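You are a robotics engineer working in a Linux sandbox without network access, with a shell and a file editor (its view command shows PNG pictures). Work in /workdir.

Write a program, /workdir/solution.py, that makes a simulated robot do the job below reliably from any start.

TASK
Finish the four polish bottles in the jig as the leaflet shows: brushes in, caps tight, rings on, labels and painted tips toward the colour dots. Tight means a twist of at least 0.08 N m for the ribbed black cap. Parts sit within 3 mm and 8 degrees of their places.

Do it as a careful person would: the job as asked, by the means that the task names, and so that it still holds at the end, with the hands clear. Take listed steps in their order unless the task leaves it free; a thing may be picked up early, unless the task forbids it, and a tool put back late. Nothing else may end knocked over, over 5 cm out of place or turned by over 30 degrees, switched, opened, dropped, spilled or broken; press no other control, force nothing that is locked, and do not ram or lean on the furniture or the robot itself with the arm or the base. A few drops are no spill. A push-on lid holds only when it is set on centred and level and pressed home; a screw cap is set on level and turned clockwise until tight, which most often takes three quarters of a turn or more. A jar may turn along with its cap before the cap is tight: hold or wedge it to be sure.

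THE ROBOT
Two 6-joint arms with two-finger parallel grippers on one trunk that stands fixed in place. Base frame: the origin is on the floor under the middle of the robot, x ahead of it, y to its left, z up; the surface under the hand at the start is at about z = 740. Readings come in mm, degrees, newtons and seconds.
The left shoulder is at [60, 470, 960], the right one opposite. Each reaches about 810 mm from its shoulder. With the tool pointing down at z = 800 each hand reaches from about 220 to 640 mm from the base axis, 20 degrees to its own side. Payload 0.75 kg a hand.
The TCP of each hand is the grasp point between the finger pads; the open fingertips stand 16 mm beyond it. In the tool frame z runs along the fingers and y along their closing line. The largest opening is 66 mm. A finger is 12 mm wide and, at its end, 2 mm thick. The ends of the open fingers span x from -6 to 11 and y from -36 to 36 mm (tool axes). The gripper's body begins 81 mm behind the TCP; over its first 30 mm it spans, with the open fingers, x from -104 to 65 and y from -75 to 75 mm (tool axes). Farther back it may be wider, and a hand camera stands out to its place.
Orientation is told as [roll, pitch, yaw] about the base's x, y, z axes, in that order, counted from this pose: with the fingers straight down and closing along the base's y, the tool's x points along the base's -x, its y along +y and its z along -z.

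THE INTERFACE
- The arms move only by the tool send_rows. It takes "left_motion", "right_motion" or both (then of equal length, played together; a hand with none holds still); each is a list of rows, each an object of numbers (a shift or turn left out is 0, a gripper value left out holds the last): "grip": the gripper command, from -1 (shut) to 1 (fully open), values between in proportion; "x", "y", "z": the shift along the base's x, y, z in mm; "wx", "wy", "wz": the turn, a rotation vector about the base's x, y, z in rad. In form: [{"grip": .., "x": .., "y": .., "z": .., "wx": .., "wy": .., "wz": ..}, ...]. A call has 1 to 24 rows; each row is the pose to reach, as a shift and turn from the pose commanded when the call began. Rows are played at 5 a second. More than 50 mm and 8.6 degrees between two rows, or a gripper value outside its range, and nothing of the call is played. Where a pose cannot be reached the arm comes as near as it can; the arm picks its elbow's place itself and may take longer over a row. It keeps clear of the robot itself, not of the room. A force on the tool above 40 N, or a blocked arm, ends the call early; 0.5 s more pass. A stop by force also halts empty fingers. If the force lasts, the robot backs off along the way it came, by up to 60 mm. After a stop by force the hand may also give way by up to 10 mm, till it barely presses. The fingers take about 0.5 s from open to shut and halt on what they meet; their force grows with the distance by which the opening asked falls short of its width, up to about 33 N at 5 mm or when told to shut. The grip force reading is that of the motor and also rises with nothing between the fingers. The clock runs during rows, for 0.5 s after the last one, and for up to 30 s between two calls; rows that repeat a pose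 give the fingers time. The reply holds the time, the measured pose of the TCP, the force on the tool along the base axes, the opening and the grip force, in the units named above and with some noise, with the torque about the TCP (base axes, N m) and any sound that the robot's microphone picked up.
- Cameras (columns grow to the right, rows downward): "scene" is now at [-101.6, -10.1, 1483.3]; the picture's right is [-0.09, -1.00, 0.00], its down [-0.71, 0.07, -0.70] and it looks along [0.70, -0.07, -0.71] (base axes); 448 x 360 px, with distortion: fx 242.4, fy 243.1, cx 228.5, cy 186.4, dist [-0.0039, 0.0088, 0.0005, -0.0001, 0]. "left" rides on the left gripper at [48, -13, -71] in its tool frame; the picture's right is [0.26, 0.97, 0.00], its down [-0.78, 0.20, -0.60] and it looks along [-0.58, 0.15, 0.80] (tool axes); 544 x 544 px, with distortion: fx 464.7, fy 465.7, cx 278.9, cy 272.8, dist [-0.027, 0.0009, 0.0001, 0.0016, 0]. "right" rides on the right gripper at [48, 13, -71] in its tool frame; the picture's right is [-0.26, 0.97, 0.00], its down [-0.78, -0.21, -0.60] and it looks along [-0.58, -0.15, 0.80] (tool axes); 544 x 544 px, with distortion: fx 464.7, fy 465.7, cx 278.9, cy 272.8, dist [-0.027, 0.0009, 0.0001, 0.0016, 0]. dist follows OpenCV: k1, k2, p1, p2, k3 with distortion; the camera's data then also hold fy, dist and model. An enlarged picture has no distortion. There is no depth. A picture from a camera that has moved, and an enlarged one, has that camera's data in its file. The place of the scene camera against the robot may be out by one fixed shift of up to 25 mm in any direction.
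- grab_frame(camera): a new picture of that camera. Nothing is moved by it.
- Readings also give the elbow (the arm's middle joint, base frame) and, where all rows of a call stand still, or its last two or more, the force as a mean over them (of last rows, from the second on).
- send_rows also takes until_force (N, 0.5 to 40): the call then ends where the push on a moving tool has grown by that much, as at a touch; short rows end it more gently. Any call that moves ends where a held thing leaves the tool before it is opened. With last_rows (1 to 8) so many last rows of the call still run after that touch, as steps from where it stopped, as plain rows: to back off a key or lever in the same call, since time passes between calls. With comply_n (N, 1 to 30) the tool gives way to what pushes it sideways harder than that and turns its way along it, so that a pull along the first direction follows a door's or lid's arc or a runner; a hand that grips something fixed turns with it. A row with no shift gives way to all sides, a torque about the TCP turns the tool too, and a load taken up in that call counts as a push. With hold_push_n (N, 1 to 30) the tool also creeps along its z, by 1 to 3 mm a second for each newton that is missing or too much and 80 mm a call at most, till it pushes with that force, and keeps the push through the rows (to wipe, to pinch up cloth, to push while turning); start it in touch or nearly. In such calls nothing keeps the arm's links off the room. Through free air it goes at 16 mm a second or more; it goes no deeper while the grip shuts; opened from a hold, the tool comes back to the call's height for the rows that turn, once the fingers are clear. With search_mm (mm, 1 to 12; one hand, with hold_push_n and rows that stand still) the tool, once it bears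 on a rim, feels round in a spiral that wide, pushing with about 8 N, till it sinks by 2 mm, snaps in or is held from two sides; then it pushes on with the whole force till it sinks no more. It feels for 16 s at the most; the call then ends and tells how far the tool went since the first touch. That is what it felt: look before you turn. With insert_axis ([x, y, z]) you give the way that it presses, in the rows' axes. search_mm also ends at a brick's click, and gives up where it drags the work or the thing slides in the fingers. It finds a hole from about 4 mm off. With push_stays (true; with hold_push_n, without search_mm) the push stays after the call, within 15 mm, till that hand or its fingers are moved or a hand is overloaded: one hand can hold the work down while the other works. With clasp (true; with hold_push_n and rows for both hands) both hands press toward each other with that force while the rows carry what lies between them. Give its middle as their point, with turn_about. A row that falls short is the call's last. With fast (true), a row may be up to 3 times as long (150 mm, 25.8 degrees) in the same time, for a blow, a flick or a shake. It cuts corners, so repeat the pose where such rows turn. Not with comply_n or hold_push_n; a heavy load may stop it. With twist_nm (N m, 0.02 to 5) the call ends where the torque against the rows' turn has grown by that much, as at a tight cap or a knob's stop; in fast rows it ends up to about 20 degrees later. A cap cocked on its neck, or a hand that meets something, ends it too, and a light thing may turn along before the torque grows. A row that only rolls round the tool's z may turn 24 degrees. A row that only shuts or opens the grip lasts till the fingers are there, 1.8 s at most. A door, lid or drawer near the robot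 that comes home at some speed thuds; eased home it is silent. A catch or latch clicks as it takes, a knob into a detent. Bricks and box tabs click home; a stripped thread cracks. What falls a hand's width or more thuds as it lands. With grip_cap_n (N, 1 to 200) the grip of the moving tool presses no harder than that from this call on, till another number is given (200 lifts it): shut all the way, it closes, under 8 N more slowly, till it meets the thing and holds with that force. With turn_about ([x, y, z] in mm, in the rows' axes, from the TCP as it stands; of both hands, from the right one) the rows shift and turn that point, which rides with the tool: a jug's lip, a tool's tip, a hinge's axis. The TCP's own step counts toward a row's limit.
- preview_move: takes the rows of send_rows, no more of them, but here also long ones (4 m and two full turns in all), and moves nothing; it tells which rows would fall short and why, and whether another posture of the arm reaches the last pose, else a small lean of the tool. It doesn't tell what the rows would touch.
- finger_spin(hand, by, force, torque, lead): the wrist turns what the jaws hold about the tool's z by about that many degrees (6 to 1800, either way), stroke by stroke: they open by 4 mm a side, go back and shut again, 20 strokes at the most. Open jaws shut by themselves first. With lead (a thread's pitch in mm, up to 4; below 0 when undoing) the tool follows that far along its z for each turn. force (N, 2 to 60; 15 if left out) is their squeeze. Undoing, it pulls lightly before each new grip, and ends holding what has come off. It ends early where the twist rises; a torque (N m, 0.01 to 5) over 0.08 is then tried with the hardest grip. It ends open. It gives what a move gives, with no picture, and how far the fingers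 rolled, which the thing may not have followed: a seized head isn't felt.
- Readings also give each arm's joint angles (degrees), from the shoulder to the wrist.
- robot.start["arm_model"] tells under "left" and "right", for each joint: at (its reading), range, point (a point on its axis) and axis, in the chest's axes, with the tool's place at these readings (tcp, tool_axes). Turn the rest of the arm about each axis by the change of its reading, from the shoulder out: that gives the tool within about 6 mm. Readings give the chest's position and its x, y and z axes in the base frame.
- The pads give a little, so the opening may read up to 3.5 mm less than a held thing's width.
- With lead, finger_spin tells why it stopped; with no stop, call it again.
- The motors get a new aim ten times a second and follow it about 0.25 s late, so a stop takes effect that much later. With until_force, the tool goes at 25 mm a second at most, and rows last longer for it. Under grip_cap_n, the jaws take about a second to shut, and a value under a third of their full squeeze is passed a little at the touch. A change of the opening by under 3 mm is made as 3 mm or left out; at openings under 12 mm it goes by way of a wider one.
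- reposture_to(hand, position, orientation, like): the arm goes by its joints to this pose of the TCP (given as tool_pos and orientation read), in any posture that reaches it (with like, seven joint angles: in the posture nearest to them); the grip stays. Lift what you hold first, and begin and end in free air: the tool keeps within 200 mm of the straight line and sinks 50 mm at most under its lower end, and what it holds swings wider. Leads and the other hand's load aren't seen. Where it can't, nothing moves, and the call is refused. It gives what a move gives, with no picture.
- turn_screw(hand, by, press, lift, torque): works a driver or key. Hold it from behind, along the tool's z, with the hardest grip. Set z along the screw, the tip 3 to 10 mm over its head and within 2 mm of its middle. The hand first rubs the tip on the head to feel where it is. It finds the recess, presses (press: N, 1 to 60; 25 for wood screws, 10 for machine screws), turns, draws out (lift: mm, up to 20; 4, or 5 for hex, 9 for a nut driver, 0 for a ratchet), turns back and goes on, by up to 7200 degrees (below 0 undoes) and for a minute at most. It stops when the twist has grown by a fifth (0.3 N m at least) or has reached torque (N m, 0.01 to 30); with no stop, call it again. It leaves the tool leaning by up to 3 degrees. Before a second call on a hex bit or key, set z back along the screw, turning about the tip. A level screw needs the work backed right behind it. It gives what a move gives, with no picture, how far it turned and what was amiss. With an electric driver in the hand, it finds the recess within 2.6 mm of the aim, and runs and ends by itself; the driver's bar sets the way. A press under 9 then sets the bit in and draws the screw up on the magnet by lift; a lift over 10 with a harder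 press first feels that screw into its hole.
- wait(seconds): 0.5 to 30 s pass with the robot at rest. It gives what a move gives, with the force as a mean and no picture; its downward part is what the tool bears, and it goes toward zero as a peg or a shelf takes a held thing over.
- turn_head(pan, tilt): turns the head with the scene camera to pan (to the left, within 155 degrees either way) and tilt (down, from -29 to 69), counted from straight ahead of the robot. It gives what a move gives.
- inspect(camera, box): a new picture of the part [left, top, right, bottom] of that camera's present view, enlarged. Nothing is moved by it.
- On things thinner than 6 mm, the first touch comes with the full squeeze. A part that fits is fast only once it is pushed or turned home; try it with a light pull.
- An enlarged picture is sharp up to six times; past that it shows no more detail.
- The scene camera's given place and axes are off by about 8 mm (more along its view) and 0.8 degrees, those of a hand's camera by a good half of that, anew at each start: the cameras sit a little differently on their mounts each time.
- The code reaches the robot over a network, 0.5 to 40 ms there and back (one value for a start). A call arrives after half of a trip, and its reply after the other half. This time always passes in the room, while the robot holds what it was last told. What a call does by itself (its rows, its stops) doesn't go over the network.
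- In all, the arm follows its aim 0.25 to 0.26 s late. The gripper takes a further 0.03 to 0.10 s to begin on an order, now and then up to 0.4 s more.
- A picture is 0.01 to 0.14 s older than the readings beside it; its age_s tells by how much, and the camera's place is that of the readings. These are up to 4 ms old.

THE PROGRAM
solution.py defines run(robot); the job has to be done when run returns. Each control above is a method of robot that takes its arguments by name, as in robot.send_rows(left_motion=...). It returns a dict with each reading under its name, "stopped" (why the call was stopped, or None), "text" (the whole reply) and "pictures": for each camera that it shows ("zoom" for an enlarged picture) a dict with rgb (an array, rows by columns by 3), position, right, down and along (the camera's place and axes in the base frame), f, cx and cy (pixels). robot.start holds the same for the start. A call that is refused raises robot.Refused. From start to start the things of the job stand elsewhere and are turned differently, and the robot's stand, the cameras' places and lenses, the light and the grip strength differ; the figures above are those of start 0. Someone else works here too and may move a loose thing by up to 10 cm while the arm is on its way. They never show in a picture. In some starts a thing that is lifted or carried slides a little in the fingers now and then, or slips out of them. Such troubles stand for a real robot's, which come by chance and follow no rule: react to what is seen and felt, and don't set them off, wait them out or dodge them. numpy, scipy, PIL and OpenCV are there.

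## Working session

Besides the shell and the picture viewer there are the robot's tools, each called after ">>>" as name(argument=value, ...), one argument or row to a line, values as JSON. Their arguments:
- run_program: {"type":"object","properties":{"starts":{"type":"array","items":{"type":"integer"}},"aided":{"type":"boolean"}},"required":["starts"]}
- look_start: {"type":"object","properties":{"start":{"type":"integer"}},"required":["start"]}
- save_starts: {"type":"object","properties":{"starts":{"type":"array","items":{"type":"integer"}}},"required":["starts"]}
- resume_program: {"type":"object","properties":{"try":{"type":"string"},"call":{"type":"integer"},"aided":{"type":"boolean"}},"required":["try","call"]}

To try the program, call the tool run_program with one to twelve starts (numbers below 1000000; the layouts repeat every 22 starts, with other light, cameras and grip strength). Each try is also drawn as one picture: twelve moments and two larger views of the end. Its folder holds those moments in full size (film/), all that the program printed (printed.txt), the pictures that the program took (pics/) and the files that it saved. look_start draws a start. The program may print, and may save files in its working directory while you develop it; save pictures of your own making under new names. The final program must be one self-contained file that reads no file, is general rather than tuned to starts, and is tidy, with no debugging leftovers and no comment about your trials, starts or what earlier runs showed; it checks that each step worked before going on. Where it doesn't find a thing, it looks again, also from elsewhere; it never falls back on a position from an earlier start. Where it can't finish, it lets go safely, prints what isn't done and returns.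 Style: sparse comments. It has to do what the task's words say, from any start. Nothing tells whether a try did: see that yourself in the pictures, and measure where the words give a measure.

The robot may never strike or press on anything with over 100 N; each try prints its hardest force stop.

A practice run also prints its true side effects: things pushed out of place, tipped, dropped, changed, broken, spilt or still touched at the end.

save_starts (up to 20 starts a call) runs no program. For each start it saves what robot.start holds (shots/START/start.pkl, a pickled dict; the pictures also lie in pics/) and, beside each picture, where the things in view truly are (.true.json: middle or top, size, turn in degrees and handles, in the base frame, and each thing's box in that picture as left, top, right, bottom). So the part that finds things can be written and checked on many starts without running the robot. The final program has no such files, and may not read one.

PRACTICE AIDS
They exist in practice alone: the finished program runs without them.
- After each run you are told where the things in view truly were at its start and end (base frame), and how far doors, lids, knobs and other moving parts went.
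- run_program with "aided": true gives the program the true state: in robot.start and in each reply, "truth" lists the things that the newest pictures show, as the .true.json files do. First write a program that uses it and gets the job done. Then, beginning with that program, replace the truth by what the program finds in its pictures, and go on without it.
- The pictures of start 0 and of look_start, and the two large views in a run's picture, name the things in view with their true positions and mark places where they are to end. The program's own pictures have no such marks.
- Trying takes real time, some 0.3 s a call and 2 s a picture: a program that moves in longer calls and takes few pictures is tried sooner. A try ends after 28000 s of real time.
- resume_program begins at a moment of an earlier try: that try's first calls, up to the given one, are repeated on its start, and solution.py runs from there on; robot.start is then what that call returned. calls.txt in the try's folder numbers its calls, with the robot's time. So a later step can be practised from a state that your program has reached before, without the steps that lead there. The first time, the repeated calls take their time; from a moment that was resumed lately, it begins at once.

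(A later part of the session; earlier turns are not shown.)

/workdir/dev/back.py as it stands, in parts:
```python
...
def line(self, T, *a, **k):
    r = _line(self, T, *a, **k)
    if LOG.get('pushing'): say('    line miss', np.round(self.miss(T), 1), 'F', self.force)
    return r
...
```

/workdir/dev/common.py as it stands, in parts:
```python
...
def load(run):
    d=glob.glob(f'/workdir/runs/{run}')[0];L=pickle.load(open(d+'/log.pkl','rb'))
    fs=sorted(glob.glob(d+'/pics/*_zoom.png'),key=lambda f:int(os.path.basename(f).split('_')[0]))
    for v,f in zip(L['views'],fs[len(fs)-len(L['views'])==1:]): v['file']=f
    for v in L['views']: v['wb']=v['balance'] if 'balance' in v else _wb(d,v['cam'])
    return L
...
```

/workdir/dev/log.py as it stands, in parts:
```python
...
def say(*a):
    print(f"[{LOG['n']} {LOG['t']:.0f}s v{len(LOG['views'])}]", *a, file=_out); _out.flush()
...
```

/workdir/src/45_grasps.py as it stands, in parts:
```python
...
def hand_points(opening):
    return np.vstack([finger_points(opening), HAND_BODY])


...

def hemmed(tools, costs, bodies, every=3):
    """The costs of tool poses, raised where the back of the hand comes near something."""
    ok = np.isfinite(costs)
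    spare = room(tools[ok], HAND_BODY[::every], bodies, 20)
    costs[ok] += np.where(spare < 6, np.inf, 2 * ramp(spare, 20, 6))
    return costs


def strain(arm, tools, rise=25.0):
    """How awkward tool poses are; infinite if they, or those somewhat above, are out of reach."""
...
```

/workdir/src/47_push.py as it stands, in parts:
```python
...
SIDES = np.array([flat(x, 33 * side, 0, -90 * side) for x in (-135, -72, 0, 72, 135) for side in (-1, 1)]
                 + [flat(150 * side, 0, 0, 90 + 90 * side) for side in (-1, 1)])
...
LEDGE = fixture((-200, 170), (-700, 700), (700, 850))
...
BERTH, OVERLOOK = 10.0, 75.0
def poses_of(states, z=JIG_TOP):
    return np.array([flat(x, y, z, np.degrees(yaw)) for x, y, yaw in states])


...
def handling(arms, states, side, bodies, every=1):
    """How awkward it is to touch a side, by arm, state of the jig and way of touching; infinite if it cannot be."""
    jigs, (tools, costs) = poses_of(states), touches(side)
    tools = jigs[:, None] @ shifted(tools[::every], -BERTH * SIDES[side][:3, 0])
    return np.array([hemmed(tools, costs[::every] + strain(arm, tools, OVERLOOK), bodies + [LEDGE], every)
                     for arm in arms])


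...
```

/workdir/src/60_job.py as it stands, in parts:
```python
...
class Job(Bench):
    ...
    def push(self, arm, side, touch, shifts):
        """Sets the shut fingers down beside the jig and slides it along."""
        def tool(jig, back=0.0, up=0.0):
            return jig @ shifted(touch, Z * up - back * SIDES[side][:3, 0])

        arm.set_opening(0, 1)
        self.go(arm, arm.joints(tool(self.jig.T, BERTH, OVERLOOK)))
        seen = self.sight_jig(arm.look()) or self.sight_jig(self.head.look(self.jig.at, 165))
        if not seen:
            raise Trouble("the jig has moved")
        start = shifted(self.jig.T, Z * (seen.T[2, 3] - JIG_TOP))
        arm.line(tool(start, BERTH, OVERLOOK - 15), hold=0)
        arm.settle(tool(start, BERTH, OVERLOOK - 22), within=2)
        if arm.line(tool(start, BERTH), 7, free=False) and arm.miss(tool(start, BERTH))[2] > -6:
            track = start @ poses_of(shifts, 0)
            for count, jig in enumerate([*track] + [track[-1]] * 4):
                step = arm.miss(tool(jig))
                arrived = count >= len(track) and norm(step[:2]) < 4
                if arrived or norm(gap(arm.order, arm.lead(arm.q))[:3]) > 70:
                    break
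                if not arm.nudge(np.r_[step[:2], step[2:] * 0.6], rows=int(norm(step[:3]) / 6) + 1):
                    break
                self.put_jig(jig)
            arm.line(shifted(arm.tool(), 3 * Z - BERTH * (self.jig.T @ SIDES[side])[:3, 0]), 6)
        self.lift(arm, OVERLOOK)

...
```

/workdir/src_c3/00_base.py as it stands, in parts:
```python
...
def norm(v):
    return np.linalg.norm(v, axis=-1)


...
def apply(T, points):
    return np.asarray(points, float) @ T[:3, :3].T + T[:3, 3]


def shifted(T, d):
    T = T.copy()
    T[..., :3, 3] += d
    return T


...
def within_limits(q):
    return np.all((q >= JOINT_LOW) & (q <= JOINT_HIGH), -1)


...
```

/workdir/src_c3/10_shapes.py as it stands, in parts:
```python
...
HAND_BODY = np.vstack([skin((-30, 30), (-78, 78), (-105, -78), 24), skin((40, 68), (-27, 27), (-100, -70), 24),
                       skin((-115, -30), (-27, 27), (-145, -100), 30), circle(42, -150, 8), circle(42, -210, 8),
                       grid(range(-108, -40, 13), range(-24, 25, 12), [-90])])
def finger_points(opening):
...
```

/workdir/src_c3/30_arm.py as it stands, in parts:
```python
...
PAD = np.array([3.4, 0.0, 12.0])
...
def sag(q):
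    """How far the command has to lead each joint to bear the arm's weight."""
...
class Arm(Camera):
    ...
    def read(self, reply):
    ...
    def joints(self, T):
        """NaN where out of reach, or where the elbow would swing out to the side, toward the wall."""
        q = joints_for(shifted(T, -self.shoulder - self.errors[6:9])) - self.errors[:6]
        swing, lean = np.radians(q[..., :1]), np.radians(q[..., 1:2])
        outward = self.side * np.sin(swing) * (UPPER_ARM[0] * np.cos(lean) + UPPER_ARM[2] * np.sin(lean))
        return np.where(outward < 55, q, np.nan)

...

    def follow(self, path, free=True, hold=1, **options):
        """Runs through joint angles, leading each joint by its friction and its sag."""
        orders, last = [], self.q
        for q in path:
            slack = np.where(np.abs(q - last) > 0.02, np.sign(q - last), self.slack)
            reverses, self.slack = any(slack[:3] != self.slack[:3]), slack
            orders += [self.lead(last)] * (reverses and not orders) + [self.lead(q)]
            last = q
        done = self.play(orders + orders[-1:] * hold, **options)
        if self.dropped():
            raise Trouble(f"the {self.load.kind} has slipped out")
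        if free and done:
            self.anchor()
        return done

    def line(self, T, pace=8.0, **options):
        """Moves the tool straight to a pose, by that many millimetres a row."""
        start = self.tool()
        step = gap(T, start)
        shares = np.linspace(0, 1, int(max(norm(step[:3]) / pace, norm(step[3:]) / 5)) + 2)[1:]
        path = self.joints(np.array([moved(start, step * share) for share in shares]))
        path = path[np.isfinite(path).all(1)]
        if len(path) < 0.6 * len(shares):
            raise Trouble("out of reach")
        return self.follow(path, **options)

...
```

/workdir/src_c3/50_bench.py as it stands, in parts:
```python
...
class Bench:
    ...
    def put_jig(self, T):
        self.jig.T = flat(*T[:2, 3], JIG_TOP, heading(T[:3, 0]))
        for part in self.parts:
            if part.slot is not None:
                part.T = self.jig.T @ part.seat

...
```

```bash
cd /workdir && for s in 3 0; do sed -n '/BEFORE/,$p' runs/060_start$s/log.txt | grep "PUSH\|nudge\|stopped" | sed -n '22,75p' | cut -c1-150; echo; done; sed -n '/BEFORE/,$p' runs/060_start0/log.txt | grep "PUSH\|nudge\|stopped" | sed -n '11,22p' | cut -c1-150;
```

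```text
[131 234s v39]     nudge [13.3 -2.5  1.1  0.2 -0.6 -3.4] windup [11.  4.  3.] z 748.6 F [-12.5, 8.5, 3.5]
[136 241s v41] PUSH right 6 shift [-3.16 27.95 12.89] cost 0.0 tilt 36 from (470.4,17.9,765.0) yaw -112 tilt 0.0 astray 193 home [559.37  28.83 -90.08
[143 258s v42]     nudge [ 9.8 -5.4 -1.4 -0.1  0.  -0.1] windup [ 3. -4. -3.] z 751.3 F [-3.5, -8.8, 3.7]
[144 259s v42]     nudge [ 7.3 -5.6 -0.8 -0.2  0.1  1. ] windup [  7. -10.  -1.] z 747.9 F [-1.1, 1.7, 0.5]
[145 260s v42]     nudge [ 8.8 -8.4  1.2 -0.2 -0.2  1. ] windup [ 17. -14.   9.] z 739.8 F [0.3, 12.2, -3.5]
[146 262s v42]     nudge [14.8 -7.1  6.1  0.3 -0.4  0.9] windup [ 26. -20.  12.] z 742.2 F [-0.1, 12.9, -5.9]
[147 263s v42]     nudge [14.3 -8.5  4.6  0.1 -0.5  0.8] windup [ 27. -21.  12.] z 746.4 F [-3.1, 9.3, -5.2]
[148 264s v42]     nudge [ 5.7 -3.3  2.1  0.1 -0.4  1.2] windup [ 25. -20.  12.] z 748.6 F [-0.8, 12.2, -5.6]
[149 265s v42]     nudge [ 3.4 -1.4  0.8 -0.1 -0.1  1.4] windup [ 22. -19.  12.] z 750.0 F [0.5, 11.6, -5.4]
[150 265s v42]     nudge [ 2.6 -0.4 -0.  -0.1 -0.1  1.8] windup [ 20. -17.  12.] z 749.4 F [0.9, 12.8, -6.6]
[151 266s v42]     nudge [ 2.9 -0.3  0.3  0.1 -0.1  2. ] windup [ 21. -17.  13.] z 748.8 F [1.6, 10.9, -5.4]
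[156 274s v44] PUSH right 6 shift [-19.76  43.7   18.66] cost 0.0 tilt 36 from (498.6,10.0,765.0) yaw -100 tilt 0.0 astray 132 home [559.37  28.83 -90
[163 290s v45]     nudge [ 9.8 -1.6 -0.4  0.  -0.1 -0. ] windup [ 4. -5. -0.] z 749.4 F [-5.4, -8.9, 3.6]
[164 291s v45]     nudge [12.9 -6.1  0.3  0.  -0.   1.2] windup [ 12. -13.  -1.] z 749.8 F [-5.5, -1.2, 2.7]
[165 293s v45]     nudge [16.  -9.8  0.  -0.3  0.1  1.5] windup [ 22. -23.   2.] z 746.3 F [-11.1, 4.3, 9.4]
[166 294s v45]     nudge [ 18.8 -10.4   2.1  -0.3  -0.3   1.2] windup [ 19. -16.   5.] z 745.5 F [-7.5, -1.5, 1.6]
[167 295s v45]     nudge [ 6.2  6.4  2.6  0.2 -0.6  2.4] windup [ 19. -15.   4.] z 748.3 F [-11.8, -7.7, 4.5]
[168 296s v45]     nudge [ 9.4  1.4  0.9  0.2 -0.2  2.5] windup [ 22. -19.   3.] z 748.8 F [-13.6, -7.7, 4.1]
[169 297s v45]     nudge [11.  -3.4  0.6  0.1 -0.3  2. ] windup [ 22. -21.   2.] z 749.9 F [-11.3, -4.3, 2.5]
[170 298s v45]     nudge [ 9.3 -1.8 -0.  -0.2 -0.1  2.2] windup [ 21. -18.   3.] z 748.2 F [-11.5, -6.0, 2.9]
[171 298s v45]     nudge [ 7.6  4.   1.  -0.  -0.3  2.3] windup [ 19. -15.   5.] z 747.4 F [-11.6, -7.8, 2.2]
[172 299s v45]     nudge [-1.7  3.7  1.5  0.3 -0.3  1.3] windup [ 13. -13.   4.] z 748.7 F [-1.5, 3.0, 0.2]
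[173 300s v45]     nudge [-5.6  1.4  0.7 -0.1 -0.1  0.6] windup [ 6. -6. 10.] z 744.0 F [6.3, 8.5, -3.6]
[174 301s v45]     nudge [-6.8  7.3  3.5  0.2  0.1  0.5] windup [ 1.  3. 15.] z 743.0 F [4.4, 3.8, -6.2]
[175 302s v45]     nudge [-4.8  9.2  4.1  0.4 -0.2  0.8] windup [ 3.  4. 17.] z 744.6 F [2.1, 1.2, -4.9]
[181 313s v47] PUSH right 11 shift [-18.43  -4.14  -4.66] cost 0.1 tilt 12 from (550.9,9.7,765.0) yaw -80 tilt 0.0 astray 54 home [559.37  28.83 -90.0
[188 330s v48]     nudge [-1.6  9.7  0.4 -0.1 -0.  -0.1] windup [4. 2. 5.] z 745.0 F [-12.6, -7.9, 2.4]
[189 331s v48]     nudge [ 1.   4.6  2.7  0.4 -0.2 -0.4] windup [3. 6. 8.] z 745.0 F [-4.4, -4.0, 1.3]
[190 332s v48]     nudge [-3.   6.1  2.7  0.5 -0.4 -0.6] windup [-1. 12. 10.] z 744.9 F [9.2, 0.6, 2.7]
[191 332s v48]     nudge [-6.8  7.6  2.7  0.3 -0.4 -0.1] windup [-8. 20. 13.] z 744.7 F [15.2, 4.0, -1.7]
[192 334s v48]     nudge [-9.9  9.6  2.9  0.2  0.2  0.2] windup [-16.  29.  16.] z 745.1 F [18.2, 3.4, -3.7]
[193 335s v48]     nudge [-10.1  11.5   2.6   0.2   0.3   0.3] windup [-19.  37.  17.] z 746.3 F [17.1, 1.2, -2.4]
[194 336s v48]     nudge [-5.7  9.7  1.9  0.3  0.   0. ] windup [-20.  41.  18.] z 747.6 F [2.1, -10.0, 1.5]
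[195 337s v48]     nudge [-3.5  6.4  1.1  0.4 -0.1 -0.2] windup [-18.  38.  18.] z 748.9 F [8.8, -4.2, -3.8]
[196 337s v48]     nudge [-1.  -1.3  0.3  0.1 -0.2 -0.7] windup [-19.  36.  18.] z 748.8 F [16.4, 0.2, -2.0]
[201 346s v50] PUSH left 2 shift [ 0.98 15.62 -7.16] cost 0.0 tilt 36 from (543.4,29.1,765.0) yaw -83 tilt 0.0 astray 41 home [559.37  28.83 -90.08]
[208 362s v51]     nudge [ 8.1  0.9 -0.2 -0.1  0.   0. ] windup [-1. -0. -0.] z 749.7 F [-6.4, 8.3, 4.0]
[209 362s v51]     nudge [ 4.1  1.   0.3 -0.   0.1 -0.6] windup [2. 3. 1.] z 748.9 F [-6.8, 7.2, 3.1]
[210 363s v51]     nudge [ 5.8  4.1  0.8  0.2 -0.1 -0.6] windup [7. 8. 2.] z 748.6 F [-7.9, 4.1, 2.6]
[211 364s v51]     nudge [ 8.3  6.2  0.9  0.  -0.3 -0.4] windup [13. 15.  2.] z 748.5 F [-6.2, 0.6, 2.2]
[212 365s v51]     nudge [ 9.   8.3  1.   0.2 -0.2 -0.4] windup [15. 18.  3.] z 748.6 F [-4.9, -2.7, 0.2]
[213 366s v51]     nudge [ 4.3  3.9  1.   0.2 -0.2 -0.7] windup [12. 15.  5.] z 747.5 F [-1.9, -5.9, -0.8]
[214 367s v51]     nudge [ 0.3 -3.1  1.6 -0.1  0.1 -0.9] windup [10. 10.  8.] z 746.1 F [-6.1, 0.2, 0.6]
[215 368s v51]     nudge [ 1.7 -3.6  2.4 -0.2 -0.3 -1. ] windup [12.  7. 10.] z 746.3 F [-9.3, 3.4, -0.2]
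[216 368s v51]     nudge [ 4.1 -2.4  2.3 -0.4 -0.2 -1. ] windup [13.  9. 10.] z 748.8 F [-11.1, 4.7, 0.5]

[133 224s v41]     nudge [12.4 13.2 -7.5  0.2  0.4  1.1] windup [0. 0. 0.] z 763.1 F [-4.9, 8.8, 0.4]
[138 233s v43] PUSH left 10 shift [100.   0.   0.] cost 0.1 tilt 12 from (440.0,110.6,765.0) yaw -41 tilt 0.0 astray 199 home [530.68  70.04 -37.15]
[145 248s v44]     nudge [ 8.1 -8.4 -0.5  0.1 -0.  -0. ] windup [ 4. -5.  1.] z 748.1 F [-4.0, 4.4, 2.1]
[146 249s v44]     nudge [ 13.1 -11.9   1.   -0.3  -0.3  -0.4] windup [ 15. -14.   2.] z 747.7 F [-22.4, 19.7, 23.7]
[147 251s v44]     nudge [ 20.  -17.9   1.3  -1.3  -1.   -0.4] windup [ 10. -10.   4.] z 747.3 F [-12.5, 11.5, 8.3]
[148 252s v44]     nudge [ 5.3 -4.   1.5 -0.2 -0.1  0.2] windup [ 12. -10.   5.] z 747.3 F [-13.1, 12.3, 6.1]
[149 253s v44]     nudge [11.5 -9.1  1.5 -0.4 -0.2 -0. ] windup [11. -9.  6.] z 747.1 F [-12.1, 11.2, 3.4]
[150 254s v44]     nudge [ 8.  -6.9  1.6  0.1  0.1  0.1] windup [ 12. -10.   6.] z 748.4 F [-10.5, 9.8, 2.0]
[151 255s v44]     nudge [10.2 -9.5  0.8  0.  -0.  -0. ] windup [ 11. -10.   7.] z 748.4 F [-13.1, 11.7, 3.1]
[152 256s v44]     nudge [ 9.4 -8.5  0.8 -0.   0.  -0.1] windup [11. -9.  7.] z 748.8 F [-11.5, 10.8, 2.6]
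[153 257s v44]     nudge [ 8.7 -7.7  0.6 -0.1 -0.  -0.1] windup [ 12. -11.   6.] z 749.5 F [-11.3, 9.5, 1.8]
[158 264s v46] PUSH right 4 shift [ 0. 25.  0.] cost 0.0 tilt 36 from (516.9,47.1,765.0) yaw -40 tilt 0.0 astray 55 home [530.68  70.04 -37.15]
[166 283s v47]     nudge [ 9.   8.3 -0.4 -0.  -0.1 -0.2] windup [ 4. -0.  1.] z 748.2 F [-9.3, -11.3, 3.9]
[167 284s v47]     nudge [ 3.   2.   1.2  0.2 -0.2 -0.1] windup [6. 2. 6.] z 744.2 F [-14.5, -14.7, 3.7]
[168 285s v47]     nudge [ 4.2  4.8  3.6  0.5 -0.3  0. ] windup [7. 2. 8.] z 745.1 F [-15.3, -15.7, 3.0]
[169 286s v47]     nudge [ 3.3  2.7  3.   0.3 -0.3  0.1] windup [8. 3. 8.] z 748.0 F [-14.1, -15.8, 4.6]
[170 287s v47]     nudge [ 3.   2.7  1.3  0.2 -0.1  0. ] windup [8. 2. 8.] z 749.5 F [-14.6, -15.8, 3.3]
[171 287s v47]     nudge [ 1.6  1.4  0.4  0.1 -0.1  0. ] windup [9. 2. 7.] z 750.4 F [-13.1, -13.5, 3.8]
[172 288s v47]     nudge [ 3.3  3.1 -0.1 -0.  -0.1  0. ] windup [9. 3. 8.] z 749.4 F [-14.9, -16.3, 3.9]
[173 289s v47]     nudge [ 1.8  2.9  0.5  0.1  0.2 -0.1] windup [7. 3. 6.] z 751.4 F [-15.0, -17.8, 5.1]
[174 289s v47]     nudge [ 0.5  2.5 -0.7  0.   0.3 -0.1] windup [7. 3. 6.] z 750.3 F [-15.9, -17.5, 4.5]

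[116 193s v40] PUSH left 4 shift [21.13 96.84  5.38] cost 0.0 tilt 36 from (386.9,60.0,765.0) yaw -46 tilt 0.0 astray 290 home [530.68  70.04 -37.15]
[124 212s v41]     nudge [ 6.3  9.8 -2.2  0.5  0.1  0. ] windup [2. 0. 7.] z 740.6 F [3.8, -12.2, -0.8]
[125 213s v41]     nudge [14.5  2.8  5.7 -0.4 -0.2  0.3] windup [15.  5. 11.] z 742.8 F [-5.4, 3.6, -2.7]
[126 215s v41]     nudge [23.7 10.7  4.3 -0.5 -0.3  1.2] windup [30. 19. 11.] z 746.4 F [-8.7, -2.4, -1.1]
[127 217s v41]     nudge [26.3 20.2  2.2  0.2 -0.4  2. ] windup [30. 23. 13.] z 746.6 F [0.3, -20.1, -5.7]
[128 218s v41]     nudge [10.2 10.8  2.1  0.2 -0.   1.4] windup [27. 22. 12.] z 749.9 F [2.0, -18.6, -5.8]
[129 219s v41]     nudge [8.1 5.7 0.1 0.1 0.  0.8] windup [30. 22. 11.] z 750.7 F [-8.2, -5.4, -2.9]
[130 220s v41]     nudge [13.5  6.5 -0.4 -0.1 -0.1  0.8] windup [24. 24.  1.] z 760.8 F [-14.2, 8.0, 4.7]
[131 221s v41]     nudge [ 5.   8.5 -6.4  0.5  0.3  0.5] windup [26. 30. -8.] z 762.9 F [-3.5, -14.8, 8.9]
[132 222s v41]     nudge [12.6 13.1 -7.6  0.5  0.5  1. ] windup [ 39.  43. -15.] z 762.7 F [-22.3, 5.1, 17.0]
[133 224s v41] stopped: stopped in row 4 (left hand): the arm was blocked (hand on something outside); the commanded pose is now the measured one
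[133 224s v41]     nudge [12.4 13.2 -7.5  0.2  0.4  1.1] windup [0. 0. 0.] z 763.1 F [-4.9, 8.8, 0.4]
```

```bash
cd /workdir && grep -A9 "248 412s v63. PUSH" runs/060_start18/log.txt | cut -c1-170; python3 - <<'E'
import pickle
L=pickle.load(open('runs/060_start18/log.pkl','rb'))
for n,k,r in L['moves']:
    if 250<n<257: print(n,r['left_tool_pos'],r['left_orientation'],r['left_joint angles'],r['left_contact_force'],[x for x in r if 'reach' in x])
E
```

```text
[248 412s v63] PUSH left 9 shift [ 1.58 -7.8  -7.02] cost 1.1 tilt 24 from (537.7,179.0,765.0) yaw 19 tilt 0.0 astray 135 home [598.37 189.82   2.33]
[251 422s v64]    hover sight left 0.93 n69 change [-0.1 -0.8  0.5 -0.   0.1  0. ] sd [0.1 0.2 0.3 0.2 0.2 0.1]
[252 424s v64]     line miss [ 0.8 -1.9  4.  -0.1 -0.7  0.1] F [-7.5, 1.1, 2.9]
[255 429s v64]     line miss [ -9.6   4.2 -19.1   1.2   2.3  -0.3] F [-6.4, 1.2, 10.6]
[256 432s v64]     line miss [ 0.9 -2.3  4.3  0.1 -0.7 -0.1] F [-0.3, -0.1, -5.7]
[256 432s v64]   expect (537.4,178.1,765.0) yaw 19 tilt 0.0
[256 432s v64] == push [] real 241
[259 437s v66] find_jig (537.7,179.0,765.0) yaw 19 tilt 0.0 remote 330 [([531.0, 179.0, 752.0], 19.0, 0)]
[259 437s v66] PUSH left 5 shift [ -6.13 -24.02   1.34] cost 0.0 tilt 24 from (537.7,179.0,765.0) yaw 19 tilt 0.0 astray 135 home [598.37 189.82   2.33]
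[262 446s v67]    hover sight left 0.91 n155 change [ 0.3 -0.3  0.7  0.1  0.   0.2] sd [0.1 0.  0.2 0.2 0.1 0. ]
252 [639.6, 274.6, 822.2] [18.8, -13.2, -111.0] [13.9, 50.1, 0.0, 59.4, 18.2, 54.3, -103.6] [-7.5, 1.1, 2.9] []
253 [641.3, 272.1, 822.7] [20.1, -12.7, -111.3] [14.2, 49.7, 0.0, 60.4, 18.2, 52.3, -103.9] [1.3, -0.2, 3.3] []
254 [641.0, 272.2, 820.6] [19.9, -12.9, -111.3] [14.1, 49.9, 0.0, 60.4, 18.5, 52.4, -104.0] [1.8, -0.9, 2.5] []
255 [649.6, 268.6, 785.0] [22.1, -13.3, -111.3] [14.1, 54.1, 0.0, 60.1, 20.8, 46.7, -106.4] [-6.4, 1.2, 10.6] []
256 [648.6, 271.1, 855.6] [21.5, -13.6, -111.1] [13.8, 48.0, 0.0, 57.5, 18.5, 55.5, -102.8] [-0.3, -0.1, -5.7] []
```

```bash
cd /workdir && python3 - <<'E'
def sub(f,a,b):
    s=open(f).read(); assert s.count(a)==1,(f,a,s.count(a)); open(f,'w').write(s.replace(a,b))
sub('src/45_grasps.py','''def hemmed(tools, costs, bodies, every=3):''','''def hemmed(tools, costs, bodies, points=HAND_BODY[::3]):''')
sub('src/45_grasps.py','''HAND_BODY[::every], bodies, 20)''','''points, bodies, 20)''')
sub('src/47_push.py','''    return np.array([hemmed(tools, costs[::every] + strain(arm, tools, OVERLOOK), bodies + [LEDGE], every)
                     for arm in arms])''','''    return np.array([hemmed(tools, costs[::every] + strain(arm, tools, OVERLOOK), bodies + [LEDGE],
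                            hand_points(0)[::every]) for arm in arms])''')
sub('src/30_arm.py','''    def follow(self, path, free=True, hold=1, **options):
        """Runs through joint angles, leading each joint by its friction and its sag."""
        orders, last = [], self.q
''','''    def follow(self, path, free=True, hold=1, since=None, **options):
        """Runs through joint angles, leading each joint by its friction and its sag."""
        orders, last = [], self.q if since is None else since
''')
sub('src/30_arm.py','''    def line(self, T, pace=8.0, **options):
        """Moves the tool straight to a pose, by that many millimetres a row."""
        start = self.tool()
''','''    def line(self, T, pace=8.0, since=None, **options):
        """Moves the tool straight to a pose, by that many millimetres a row, from where it is or was last sent."""
        start = self.tool(since)
''')
sub('src/30_arm.py','''        return self.follow(path, **options)''','''        return self.follow(path, since=since, **options)''')
s=open('src/60_job.py').read()
a=s.index('            track = start @ poses_of(shifts, 0)'); b=s.index('            arm.line(shifted(arm.tool(), 3 * Z')
s=s[:a]+'''            track, sent, lag = start @ poses_of(shifts, 0), arm.q, 0 * Z
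            for count, jig in enumerate([*track] + [track[-1]] * 6, 1):
                mark = shifted(tool(jig), lag)
                if not (within_limits(arm.joints(mark)) and arm.line(mark, 5, sent, free=False, hold=0)):
                    break
                self.put_jig(jig)
                sent, miss = arm.joints(mark), arm.miss(tool(jig))[:3]
                lag += miss * (0.5, 0.5, 0)
                if miss[2] < -6 or norm(lag) > 60 or (count >= len(track) and miss @ inward(jig) < 3):
                    break
'''+s[b:]
s=s.replace('''            return jig @ shifted(touch, Z * up - back * SIDES[side][:3, 0])
''','''            return shifted(jig @ touch, Z * up - back * inward(jig))
''').replace('''        def tool(jig, back=0.0, up=0.0):
''','''        def inward(jig):
            return (jig @ SIDES[side])[:3, 0]

        def tool(jig, back=0.0, up=0.0):
''').replace('''3 * Z - BERTH * (self.jig.T @ SIDES[side])[:3, 0]), 6)''','''3 * Z - BERTH * inward(self.jig.T)), 6)''')
open('src/60_job.py','w').write(s)
s=open('dev/back.py').read()
s=s[:s.index('_nudge2')]
s=s.replace("say('    line miss', np.round(self.miss(T), 1), 'F', self.force)","say('    line miss', np.round(self.miss(T), 1), 'tip', apply(self.tool(), PAD).round(1), 'z %.1f' % apply(self.tool(), finger_points(0))[:, 2].min(), 'F', self.force)")
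open('dev/back.py','w').write(s)
E
sed -n '/def push/,/# ---- taking/p' src/60_job.py; python3 build.py log trace back; ls runs | grep "^05[2-6]" | head -70; cat dev/resume.txt; ls runs/056_start2033 | head -20; ls runs/053_start* | head -30
```

```text
    def push(self, arm, side, touch, shifts):
        """Sets the shut fingers down beside the jig and slides it along."""
        def inward(jig):
            return (jig @ SIDES[side])[:3, 0]

        def tool(jig, back=0.0, up=0.0):
            return shifted(jig @ touch, Z * up - back * inward(jig))

        arm.set_opening(0, 1)
        self.go(arm, arm.joints(tool(self.jig.T, BERTH, OVERLOOK)))
        seen = self.sight_jig(arm.look()) or self.sight_jig(self.head.look(self.jig.at, 165))
        if not seen:
            raise Trouble("the jig has moved")
        start = shifted(self.jig.T, Z * (seen.T[2, 3] - JIG_TOP))
        arm.line(tool(start, BERTH, OVERLOOK - 15), hold=0)
        arm.settle(tool(start, BERTH, OVERLOOK - 22), within=2)
        if arm.line(tool(start, BERTH), 7, free=False) and arm.miss(tool(start, BERTH))[2] > -6:
            track, sent, lag = start @ poses_of(shifts, 0), arm.q, 0 * Z
            for count, jig in enumerate([*track] + [track[-1]] * 6, 1):
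                mark = shifted(tool(jig), lag)
                if not (within_limits(arm.joints(mark)) and arm.line(mark, 5, sent, free=False, hold=0)):
                    break
                self.put_jig(jig)
                sent, miss = arm.joints(mark), arm.miss(tool(jig))[:3]
                lag += miss * (0.5, 0.5, 0)
                if miss[2] < -6 or norm(lag) > 60 or (count >= len(track) and miss @ inward(jig) < 3):
                    break
            arm.line(shifted(arm.tool(), 3 * Z - BERTH * inward(self.jig.T)), 6)
        self.lift(arm, OVERLOOK)

    # ---- taking a part
2746 lines
052_start2018
053_start2018
054_start2023
054_start2024
054_start2025
054_start2026
054_start2027
054_start2028
054_start2029
054_start2030
054_start2031
054_start2032
055_start2032
056_start2033
056_start2034
056_start2035
056_start2036
056_start2037
056_start2038
056_start2039
056_start2040
056_start2041
056_start2042
056_start2043
056_start2054
038_start10 1288
calls.txt
film
film.png
pics
printed.txt
solution.py
calls.txt
film
film.png
printed.txt
solution.py
```

>>> run_program(
  starts=[2112,2115,2117,2120,2122,2125,2128,2130],
  aided=true,
)

```text
start 2112: the program ran to its end; ended at 2163 s after 1401 calls; force stops 0; side effects: none; picture: runs/061_start2112/film.png
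truly, at the start (base frame, mm): capping jig middle [527.0, 71.0, 752.0], turned -37.0 degrees; square pink bottle middle [625.0, 238.0, 772.0], turned 152.0 degrees; pink swatch ring middle [542.0, 348.0, 753.0], turned -90.0 degrees; square teal bottle middle [477.0, 272.0, 772.0], turned -90.0 degrees; teal swatch ring middle [713.0, 373.0, 753.0], turned -60.0 degrees; square purple bottle middle [702.0, 277.0, 772.0], turned 101.0 degrees; purple swatch ring middle [476.0, 348.0, 753.0], turned -90.0 degrees; square orange bottle middle [623.0, 296.0, 772.0], turned 150.0 degrees; bottle brush middle [675.0, -209.0, 778.0], turned -90.0 degrees; orange swatch ring middle [538.0, 293.0, 753.0], turned -14.0 degrees; ribbed black cap middle [396.0, -312.0, 750.0], turned -11.0 degrees; ribbed black cap middle [530.0, -243.0, 758.0], turned 138.0 degrees; ribbed black cap middle [432.0, -276.0, 755.0], turned 119.0 degrees; ribbed black cap middle [446.0, -242.0, 758.0], turned -25.0 degrees; brush board middle [576.0, -245.0, 765.0], turned -90.0 degrees; bottle board middle [576.0, 310.0, 744.0], turned -90.0 degrees
truly, at the end (base frame, mm): capping jig middle [526.0, 82.0, 752.0], turned -37.0 degrees; square pink bottle middle [440.0, 149.0, 773.0], turned -37.0 degrees; pink swatch ring middle [433.0, 139.0, 790.0], turned -35.0 degrees; square teal bottle middle [498.0, 106.0, 773.0], turned -37.0 degrees; teal swatch ring middle [490.0, 97.0, 790.0], turned -37.0 degrees; square purple bottle middle [555.0, 63.0, 773.0], turned -37.0 degrees; purple swatch ring middle [548.0, 55.0, 790.0], turned -37.0 degrees; square orange bottle middle [613.0, 20.0, 773.0], turned -37.0 degrees; orange swatch ring middle [605.0, 12.0, 790.0], turned -41.0 degrees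; ribbed black cap middle [440.0, 149.0, 803.0], turned 158.0 degrees; ribbed black cap middle [555.0, 63.0, 803.0], turned 1.0 degrees; ribbed black cap middle [613.0, 20.0, 803.0], turned -80.0 degrees; ribbed black cap middle [498.0, 106.0, 803.0], turned -75.0 degrees; black powder jar middle [446.0, -490.0, 761.0], turned -90.0 degrees; purple powder jar middle [446.0, -555.0, 761.0], turned -90.0 degrees; yellow powder jar middle [511.0, -490.0, 761.0], turned -90.0 degrees
All four bottles are finished.

start 2115: the program ran to its end; ended at 2087 s after 1386 calls; force stops 0; side effects: none; picture: runs/061_start2115/film.png
truly, at the start (base frame, mm): capping jig middle [566.0, 30.0, 752.0], turned -90.0 degrees; square pink bottle middle [526.0, 223.0, 769.0], turned -46.0 degrees; pink swatch ring middle [551.0, 301.0, 753.0], turned -105.0 degrees; square teal bottle middle [476.0, 293.0, 772.0], turned 149.0 degrees; bottle brush middle [543.0, -209.0, 778.0], turned -90.0 degrees; teal swatch ring middle [674.0, 348.0, 753.0], turned -90.0 degrees; square purple bottle middle [630.0, 297.0, 772.0], turned -136.0 degrees; bottle brush middle [609.0, -209.0, 778.0], turned -90.0 degrees; purple swatch ring middle [477.0, 364.0, 753.0], turned -95.0 degrees; square orange bottle middle [647.0, 203.0, 754.0], turned -142.0 degrees; bottle brush middle [675.0, -209.0, 778.0], turned -90.0 degrees; orange swatch ring middle [575.0, 401.0, 747.0], turned -176.0 degrees; ribbed black cap middle [544.0, -291.0, 758.0], turned -129.0 degrees; ribbed black cap middle [398.0, -200.0, 750.0], turned -2.0 degrees; ribbed black cap middle [483.0, -264.0, 758.0], turned 65.0 degrees; ribbed black cap middle [675.0, -281.0, 766.0], turned -90.0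 degrees
truly, at the end (base frame, mm): capping jig middle [561.0, 42.0, 752.0], turned -84.0 degrees; square pink bottle middle [552.0, 149.0, 773.0], turned -84.0 degrees; pink swatch ring middle [540.0, 147.0, 790.0], turned -84.0 degrees; square teal bottle middle [559.0, 78.0, 773.0], turned -84.0 degrees; teal swatch ring middle [548.0, 76.0, 790.0], turned -81.0 degrees; square purple bottle middle [567.0, 8.0, 773.0], turned -84.0 degrees; purple swatch ring middle [555.0, 6.0, 790.0], turned -84.0 degrees; square orange bottle middle [575.0, -64.0, 773.0], turned -84.0 degrees; orange swatch ring middle [563.0, -64.0, 790.0], turned -86.0 degrees; ribbed black cap middle [567.0, 8.0, 803.0], turned -76.0 degrees; ribbed black cap middle [552.0, 149.0, 803.0], turned -174.0 degrees; ribbed black cap middle [559.0, 78.0, 803.0], turned -34.0 degrees; ribbed black cap middle [575.0, -64.0, 803.0], turned 153.0 degrees; black powder jar middle [446.0, -490.0, 761.0], turned -90.0 degrees; purple powder jar middle [446.0, -555.0, 761.0], turned -90.0 degrees; yellow powder jar middle [511.0, -490.0, 761.0], turned -90.0 degrees
All four bottles are finished.

start 2117: the program ran to its end; ended at 2551 s after 1647 calls; force stops 6, the hardest at 43 N; side effects: none; picture: runs/061_start2117/film.png
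truly, at the start (base frame, mm): capping jig middle [530.0, 61.0, 752.0], turned 42.0 degrees; square pink bottle middle [493.0, 342.0, 772.0], turned 163.0 degrees; bottle brush middle [477.0, -209.0, 778.0], turned -90.0 degrees; pink swatch ring middle [585.0, 376.0, 753.0], turned -38.0 degrees; square teal bottle middle [514.0, 422.0, 754.0], turned -81.0 degrees; bottle brush middle [543.0, -209.0, 778.0], turned -90.0 degrees; teal swatch ring middle [680.0, 329.0, 753.0], turned 56.0 degrees; square purple bottle middle [485.0, 261.0, 772.0], turned -42.0 degrees; bottle brush middle [609.0, -209.0, 778.0], turned -90.0 degrees; purple swatch ring middle [641.0, 403.0, 747.0], turned -176.0 degrees; square orange bottle middle [553.0, 294.0, 772.0], turned 67.0 degrees; bottle brush middle [675.0, -209.0, 778.0], turned -90.0 degrees; orange swatch ring middle [556.0, 223.0, 749.0], turned -62.0 degrees; ribbed black cap middle [445.0, -129.0, 750.0], turned -49.0 degrees; ribbed black cap middle [518.0, -258.0, 758.0], turned 133.0 degrees; ribbed black cap middle [499.0, -304.0, 758.0], turned 132.0 degrees
truly, at the end (base frame, mm): capping jig middle [527.0, 60.0, 752.0], turned 40.0 degrees; square pink bottle middle [443.0, -7.0, 773.0], turned 40.0 degrees; pink swatch ring middle [450.0, -14.0, 790.0], turned 40.0 degrees; square teal bottle middle [498.0, 40.0, 773.0], turned 40.0 degrees; teal swatch ring middle [504.0, 32.0, 790.0], turned 40.0 degrees; square purple bottle middle [552.0, 86.0, 773.0], turned 40.0 degrees; purple swatch ring middle [558.0, 78.0, 790.0], turned 40.0 degrees; square orange bottle middle [607.0, 133.0, 773.0], turned 40.0 degrees; orange swatch ring middle [613.0, 124.0, 790.0], turned 38.0 degrees; ribbed black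 cap middle [552.0, 86.0, 803.0], turned -170.0 degrees; ribbed black cap middle [498.0, 40.0, 803.0], turned -35.0 degrees; ribbed black cap middle [443.0, -7.0, 803.0], turned -4.0 degrees; ribbed black cap middle [607.0, 133.0, 803.0], turned -125.0 degrees; black powder jar middle [446.0, -490.0, 761.0], turned -90.0 degrees; purple powder jar middle [446.0, -555.0, 761.0], turned -90.0 degrees; yellow powder jar middle [511.0, -490.0, 761.0], turned -90.0 degrees
All four bottles are finished.

start 2120: the program ran to its end; ended at 2281 s after 1485 calls; force stops 0; side effects: none; picture: runs/061_start2120/film.png
truly, at the start (base frame, mm): capping jig middle [553.0, 94.0, 752.0], turned -6.0 degrees; square pink bottle middle [606.0, 270.0, 772.0], turned -88.0 degrees; bottle brush middle [477.0, -209.0, 778.0], turned -90.0 degrees; pink swatch ring middle [536.0, 343.0, 753.0], turned -88.0 degrees; square teal bottle middle [474.0, 265.0, 772.0], turned -88.0 degrees; bottle brush middle [543.0, -209.0, 778.0], turned -90.0 degrees; teal swatch ring middle [649.0, 369.0, 753.0], turned 86.0 degrees; square purple bottle middle [713.0, 203.0, 754.0], turned 27.0 degrees; bottle brush middle [609.0, -209.0, 778.0], turned -90.0 degrees; purple swatch ring middle [470.0, 341.0, 753.0], turned -88.0 degrees; square orange bottle middle [527.0, 252.0, 772.0], turned 153.0 degrees; bottle brush middle [675.0, -209.0, 778.0], turned -90.0 degrees; orange swatch ring middle [602.0, 314.0, 753.0], turned -78.0 degrees; ribbed black cap middle [546.0, -245.0, 758.0], turned 117.0 degrees; ribbed black cap middle [419.0, -273.0, 750.0], turned -175.0 degrees; ribbed black cap middle [543.0, -305.0, 758.0], turned 148.0 degrees
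truly, at the end (base frame, mm): capping jig middle [556.0, 94.0, 752.0], turned -9.0 degrees; square pink bottle middle [449.0, 114.0, 773.0], turned -9.0 degrees; pink swatch ring middle [447.0, 103.0, 790.0], turned -7.0 degrees; square teal bottle middle [520.0, 102.0, 773.0], turned -9.0 degrees; teal swatch ring middle [518.0, 92.0, 790.0], turned -7.0 degrees; square purple bottle middle [591.0, 91.0, 773.0], turned -9.0 degrees; purple swatch ring middle [588.0, 81.0, 790.0], turned -10.0 degrees; square orange bottle middle [662.0, 80.0, 773.0], turned -8.0 degrees; orange swatch ring middle [659.0, 70.0, 790.0], turned -12.0 degrees; ribbed black cap middle [662.0, 80.0, 803.0], turned 34.0 degrees; ribbed black cap middle [449.0, 114.0, 803.0], turned -53.0 degrees; ribbed black cap middle [591.0, 91.0, 803.0], turned -9.0 degrees; ribbed black cap middle [520.0, 102.0, 803.0], turned -89.0 degrees; black powder jar middle [446.0, -490.0, 761.0], turned -90.0 degrees; purple powder jar middle [446.0, -555.0, 761.0], turned -90.0 degrees; yellow powder jar middle [511.0, -490.0, 761.0], turned -90.0 degrees
All four bottles are finished.

start 2122: the program ran to its end; ended at 2180 s after 1427 calls; force stops 0; side effects: none; picture: runs/061_start2122/film.png
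truly, at the start (base frame, mm): capping jig middle [537.0, -16.0, 752.0], turned 148.0 degrees; square pink bottle middle [639.0, 297.0, 772.0], turned -146.0 degrees; pink swatch ring middle [515.0, 403.0, 747.0], turned -175.0 degrees; square teal bottle middle [454.0, 199.0, 754.0], turned -127.0 degrees; bottle brush middle [538.0, -206.0, 778.0], turned -89.0 degrees; teal swatch ring middle [716.0, 376.0, 751.0], turned 164.0 degrees; square purple bottle middle [704.0, 254.0, 772.0], turned -42.0 degrees; bottle brush middle [604.0, -205.0, 778.0], turned -89.0 degrees; purple swatch ring middle [542.0, 337.0, 753.0], turned 170.0 degrees; square orange bottle middle [477.0, 344.0, 772.0], turned -84.0 degrees; bottle brush middle [670.0, -203.0, 778.0], turned -89.0 degrees; orange swatch ring middle [534.0, 235.0, 754.0], turned 143.0 degrees; ribbed black cap middle [459.0, -288.0, 758.0], turned -102.0 degrees; ribbed black cap middle [539.0, -278.0, 766.0], turned -89.0 degrees; ribbed black cap middle [605.0, -276.0, 766.0], turned -89.0 degrees; ribbed black cap middle [524.0, -239.0, 758.0], turned 11.0 degrees
truly, at the end (base frame, mm): capping jig middle [534.0, -19.0, 752.0], turned 147.0 degrees; square pink bottle middle [621.0, -81.0, 773.0], turned 147.0 degrees; pink swatch ring middle [626.0, -72.0, 790.0], turned 151.0 degrees; square teal bottle middle [561.0, -42.0, 773.0], turned 147.0 degrees; teal swatch ring middle [567.0, -33.0, 790.0], turned 144.0 degrees; square purple bottle middle [502.0, -3.0, 773.0], turned 147.0 degrees; purple swatch ring middle [507.0, 6.0, 790.0], turned 148.0 degrees; square orange bottle middle [442.0, 37.0, 773.0], turned 147.0 degrees; orange swatch ring middle [447.0, 45.0, 790.0], turned 147.0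 degrees; ribbed black cap middle [621.0, -81.0, 803.0], turned 157.0 degrees; ribbed black cap middle [561.0, -42.0, 803.0], turned -38.0 degrees; ribbed black cap middle [442.0, 37.0, 803.0], turned -93.0 degrees; ribbed black cap middle [502.0, -3.0, 803.0], turned -79.0 degrees; black powder jar middle [446.0, -490.0, 761.0], turned -90.0 degrees; purple powder jar middle [446.0, -555.0, 761.0], turned -90.0 degrees; yellow powder jar middle [511.0, -490.0, 761.0], turned -90.0 degrees
All four bottles are finished.

start 2125: the program ran to its end; ended at 2400 s after 1546 calls; force stops 0; side effects: none; picture: runs/061_start2125/film.png
truly, at the start (base frame, mm): capping jig middle [524.0, 127.0, 752.0], turned -9.0 degrees; square pink bottle middle [584.0, 202.0, 754.0], turned 125.0 degrees; pink swatch ring middle [542.0, 348.0, 753.0], turned -90.0 degrees; square teal bottle middle [538.0, 288.0, 772.0], turned 167.0 degrees; bottle brush middle [543.0, -209.0, 778.0], turned -90.0 degrees; teal swatch ring middle [717.0, 377.0, 751.0], turned 170.0 degrees; square purple bottle middle [682.0, 202.0, 754.0], turned -84.0 degrees; bottle brush middle [609.0, -209.0, 778.0], turned -90.0 degrees; purple swatch ring middle [645.0, 363.0, 753.0], turned -40.0 degrees; square orange bottle middle [499.0, 219.0, 768.0], turned 140.0 degrees; bottle brush middle [675.0, -209.0, 778.0], turned -90.0 degrees; orange swatch ring middle [569.0, 396.0, 750.0], turned -89.0 degrees; ribbed black cap middle [477.0, -79.0, 750.0], turned 69.0 degrees; ribbed black cap middle [523.0, -243.0, 758.0], turned 173.0 degrees; ribbed black cap middle [509.0, -295.0, 758.0], turned 45.0 degrees; ribbed black cap middle [675.0, -281.0, 766.0], turned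 -90.0 degrees
truly, at the end (base frame, mm): capping jig middle [523.0, 133.0, 752.0], turned -4.0 degrees; square pink bottle middle [417.0, 144.0, 773.0], turned -4.0 degrees; pink swatch ring middle [417.0, 134.0, 790.0], turned -2.0 degrees; square teal bottle middle [488.0, 139.0, 773.0], turned -4.0 degrees; teal swatch ring middle [488.0, 129.0, 790.0], turned -4.0 degrees; square purple bottle middle [559.0, 133.0, 773.0], turned -4.0 degrees; purple swatch ring middle [558.0, 124.0, 790.0], turned -7.0 degrees; square orange bottle middle [631.0, 128.0, 773.0], turned -4.0 degrees; orange swatch ring middle [629.0, 118.0, 790.0], turned -4.0 degrees; ribbed black cap middle [559.0, 133.0, 803.0], turned 72.0 degrees; ribbed black cap middle [488.0, 139.0, 803.0], turned -140.0 degrees; ribbed black cap middle [417.0, 144.0, 803.0], turned -109.0 degrees; ribbed black cap middle [631.0, 128.0, 803.0], turned -91.0 degrees; black powder jar middle [446.0, -490.0, 761.0], turned -90.0 degrees; purple powder jar middle [446.0, -555.0, 761.0], turned -90.0 degrees; yellow powder jar middle [511.0, -490.0, 761.0], turned -90.0 degrees
All four bottles are finished.

start 2128: the program ran to its end; ended at 2087 s after 1384 calls; force stops 0; side effects: none; picture: runs/061_start2128/film.png
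truly, at the start (base frame, mm): capping jig middle [547.0, -53.0, 752.0], turned -168.0 degrees; square pink bottle middle [606.0, 262.0, 772.0], turned -65.0 degrees; pink swatch ring middle [542.0, 348.0, 753.0], turned -90.0 degrees; square teal bottle middle [496.0, 250.0, 772.0], turned -130.0 degrees; bottle brush middle [543.0, -209.0, 778.0], turned -90.0 degrees; teal swatch ring middle [723.0, 341.0, 748.0], turned 55.0 degrees; square purple bottle middle [675.0, 272.0, 772.0], turned -90.0 degrees; bottle brush middle [609.0, -209.0, 778.0], turned -90.0 degrees; purple swatch ring middle [476.0, 348.0, 753.0], turned -90.0 degrees; square orange bottle middle [543.0, 272.0, 772.0], turned -90.0 degrees; bottle brush middle [675.0, -209.0, 778.0], turned -90.0 degrees; orange swatch ring middle [628.0, 363.0, 753.0], turned -39.0 degrees; ribbed black cap middle [418.0, -286.0, 750.0], turned 171.0 degrees; ribbed black cap middle [523.0, -376.0, 750.0], turned 90.0 degrees; ribbed black cap middle [469.0, -368.0, 750.0], turned 73.0 degrees; ribbed black cap middle [675.0, -281.0, 766.0], turned -90.0 degrees
truly, at the end (base frame, mm): capping jig middle [552.0, -49.0, 752.0], turned -170.0 degrees; square pink bottle middle [658.0, -32.0, 773.0], turned -170.0 degrees; pink swatch ring middle [654.0, -21.0, 790.0], turned -167.0 degrees; square teal bottle middle [587.0, -45.0, 773.0], turned -170.0 degrees; teal swatch ring middle [584.0, -34.0, 790.0], turned -165.0 degrees; square purple bottle middle [517.0, -58.0, 773.0], turned -170.0 degrees; purple swatch ring middle [515.0, -47.0, 790.0], turned -171.0 degrees; square orange bottle middle [446.0, -71.0, 773.0], turned -170.0 degrees; orange swatch ring middle [445.0, -60.0, 790.0], turned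 -169.0 degrees; ribbed black cap middle [658.0, -32.0, 803.0], turned -25.0 degrees; ribbed black cap middle [517.0, -58.0, 803.0], turned -153.0 degrees; ribbed black cap middle [587.0, -45.0, 803.0], turned -5.0 degrees; ribbed black cap middle [446.0, -71.0, 803.0], turned 111.0 degrees; black powder jar middle [446.0, -490.0, 761.0], turned -90.0 degrees; purple powder jar middle [446.0, -555.0, 761.0], turned -90.0 degrees; yellow powder jar middle [511.0, -490.0, 761.0], turned -90.0 degrees
All four bottles are finished.

start 2130: the program ran to its end; ended at 2349 s after 1494 calls; force stops 0; side effects: none; picture: runs/061_start2130/film.png
truly, at the start (base frame, mm): capping jig middle [593.0, 189.0, 752.0], turned 2.0 degrees; square pink bottle middle [630.0, 441.0, 768.0], turned 135.0 degrees; bottle brush middle [527.0, -159.0, 778.0], turned -90.0 degrees; pink swatch ring middle [551.0, 429.0, 750.0], turned 93.0 degrees; square teal bottle middle [608.0, 334.0, 772.0], turned -121.0 degrees; bottle brush middle [593.0, -159.0, 778.0], turned -90.0 degrees; teal swatch ring middle [659.0, 356.0, 753.0], turned 3.0 degrees; square purple bottle middle [734.0, 281.0, 772.0], turned -21.0 degrees; bottle brush middle [659.0, -159.0, 778.0], turned -90.0 degrees; purple swatch ring middle [530.0, 382.0, 753.0], turned -87.0 degrees; square orange bottle middle [625.0, 277.0, 772.0], turned 97.0 degrees; bottle brush middle [725.0, -159.0, 778.0], turned -90.0 degrees; orange swatch ring middle [530.0, 329.0, 753.0], turned -65.0 degrees; ribbed black cap middle [518.0, -121.0, 757.0], turned 118.0 degrees; ribbed black cap middle [564.0, -251.0, 758.0], turned 156.0 degrees; ribbed black cap middle [465.0, -244.0, 750.0], turned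 -159.0 degrees
truly, at the end (base frame, mm): capping jig middle [590.0, 186.0, 752.0], turned 11.0 degrees; square pink bottle middle [482.0, 168.0, 773.0], turned 11.0 degrees; pink swatch ring middle [484.0, 159.0, 790.0], turned 11.0 degrees; square teal bottle middle [553.0, 182.0, 773.0], turned 11.0 degrees; teal swatch ring middle [554.0, 172.0, 790.0], turned 9.0 degrees; square purple bottle middle [624.0, 196.0, 773.0], turned 11.0 degrees; purple swatch ring middle [625.0, 185.0, 790.0], turned 8.0 degrees; square orange bottle middle [694.0, 210.0, 773.0], turned 11.0 degrees; orange swatch ring middle [695.0, 199.0, 790.0], turned 9.0 degrees; ribbed black cap middle [482.0, 168.0, 803.0], turned -58.0 degrees; ribbed black cap middle [624.0, 196.0, 803.0], turned -94.0 degrees; ribbed black cap middle [553.0, 182.0, 803.0], turned 8.0 degrees; ribbed black cap middle [694.0, 210.0, 803.0], turned 170.0 degrees; black powder jar middle [496.0, -440.0, 761.0], turned -90.0 degrees; purple powder jar middle [496.0, -505.0, 761.0], turned -90.0 degrees; yellow powder jar middle [561.0, -440.0, 761.0], turned -90.0 degrees
All four bottles are finished.
```

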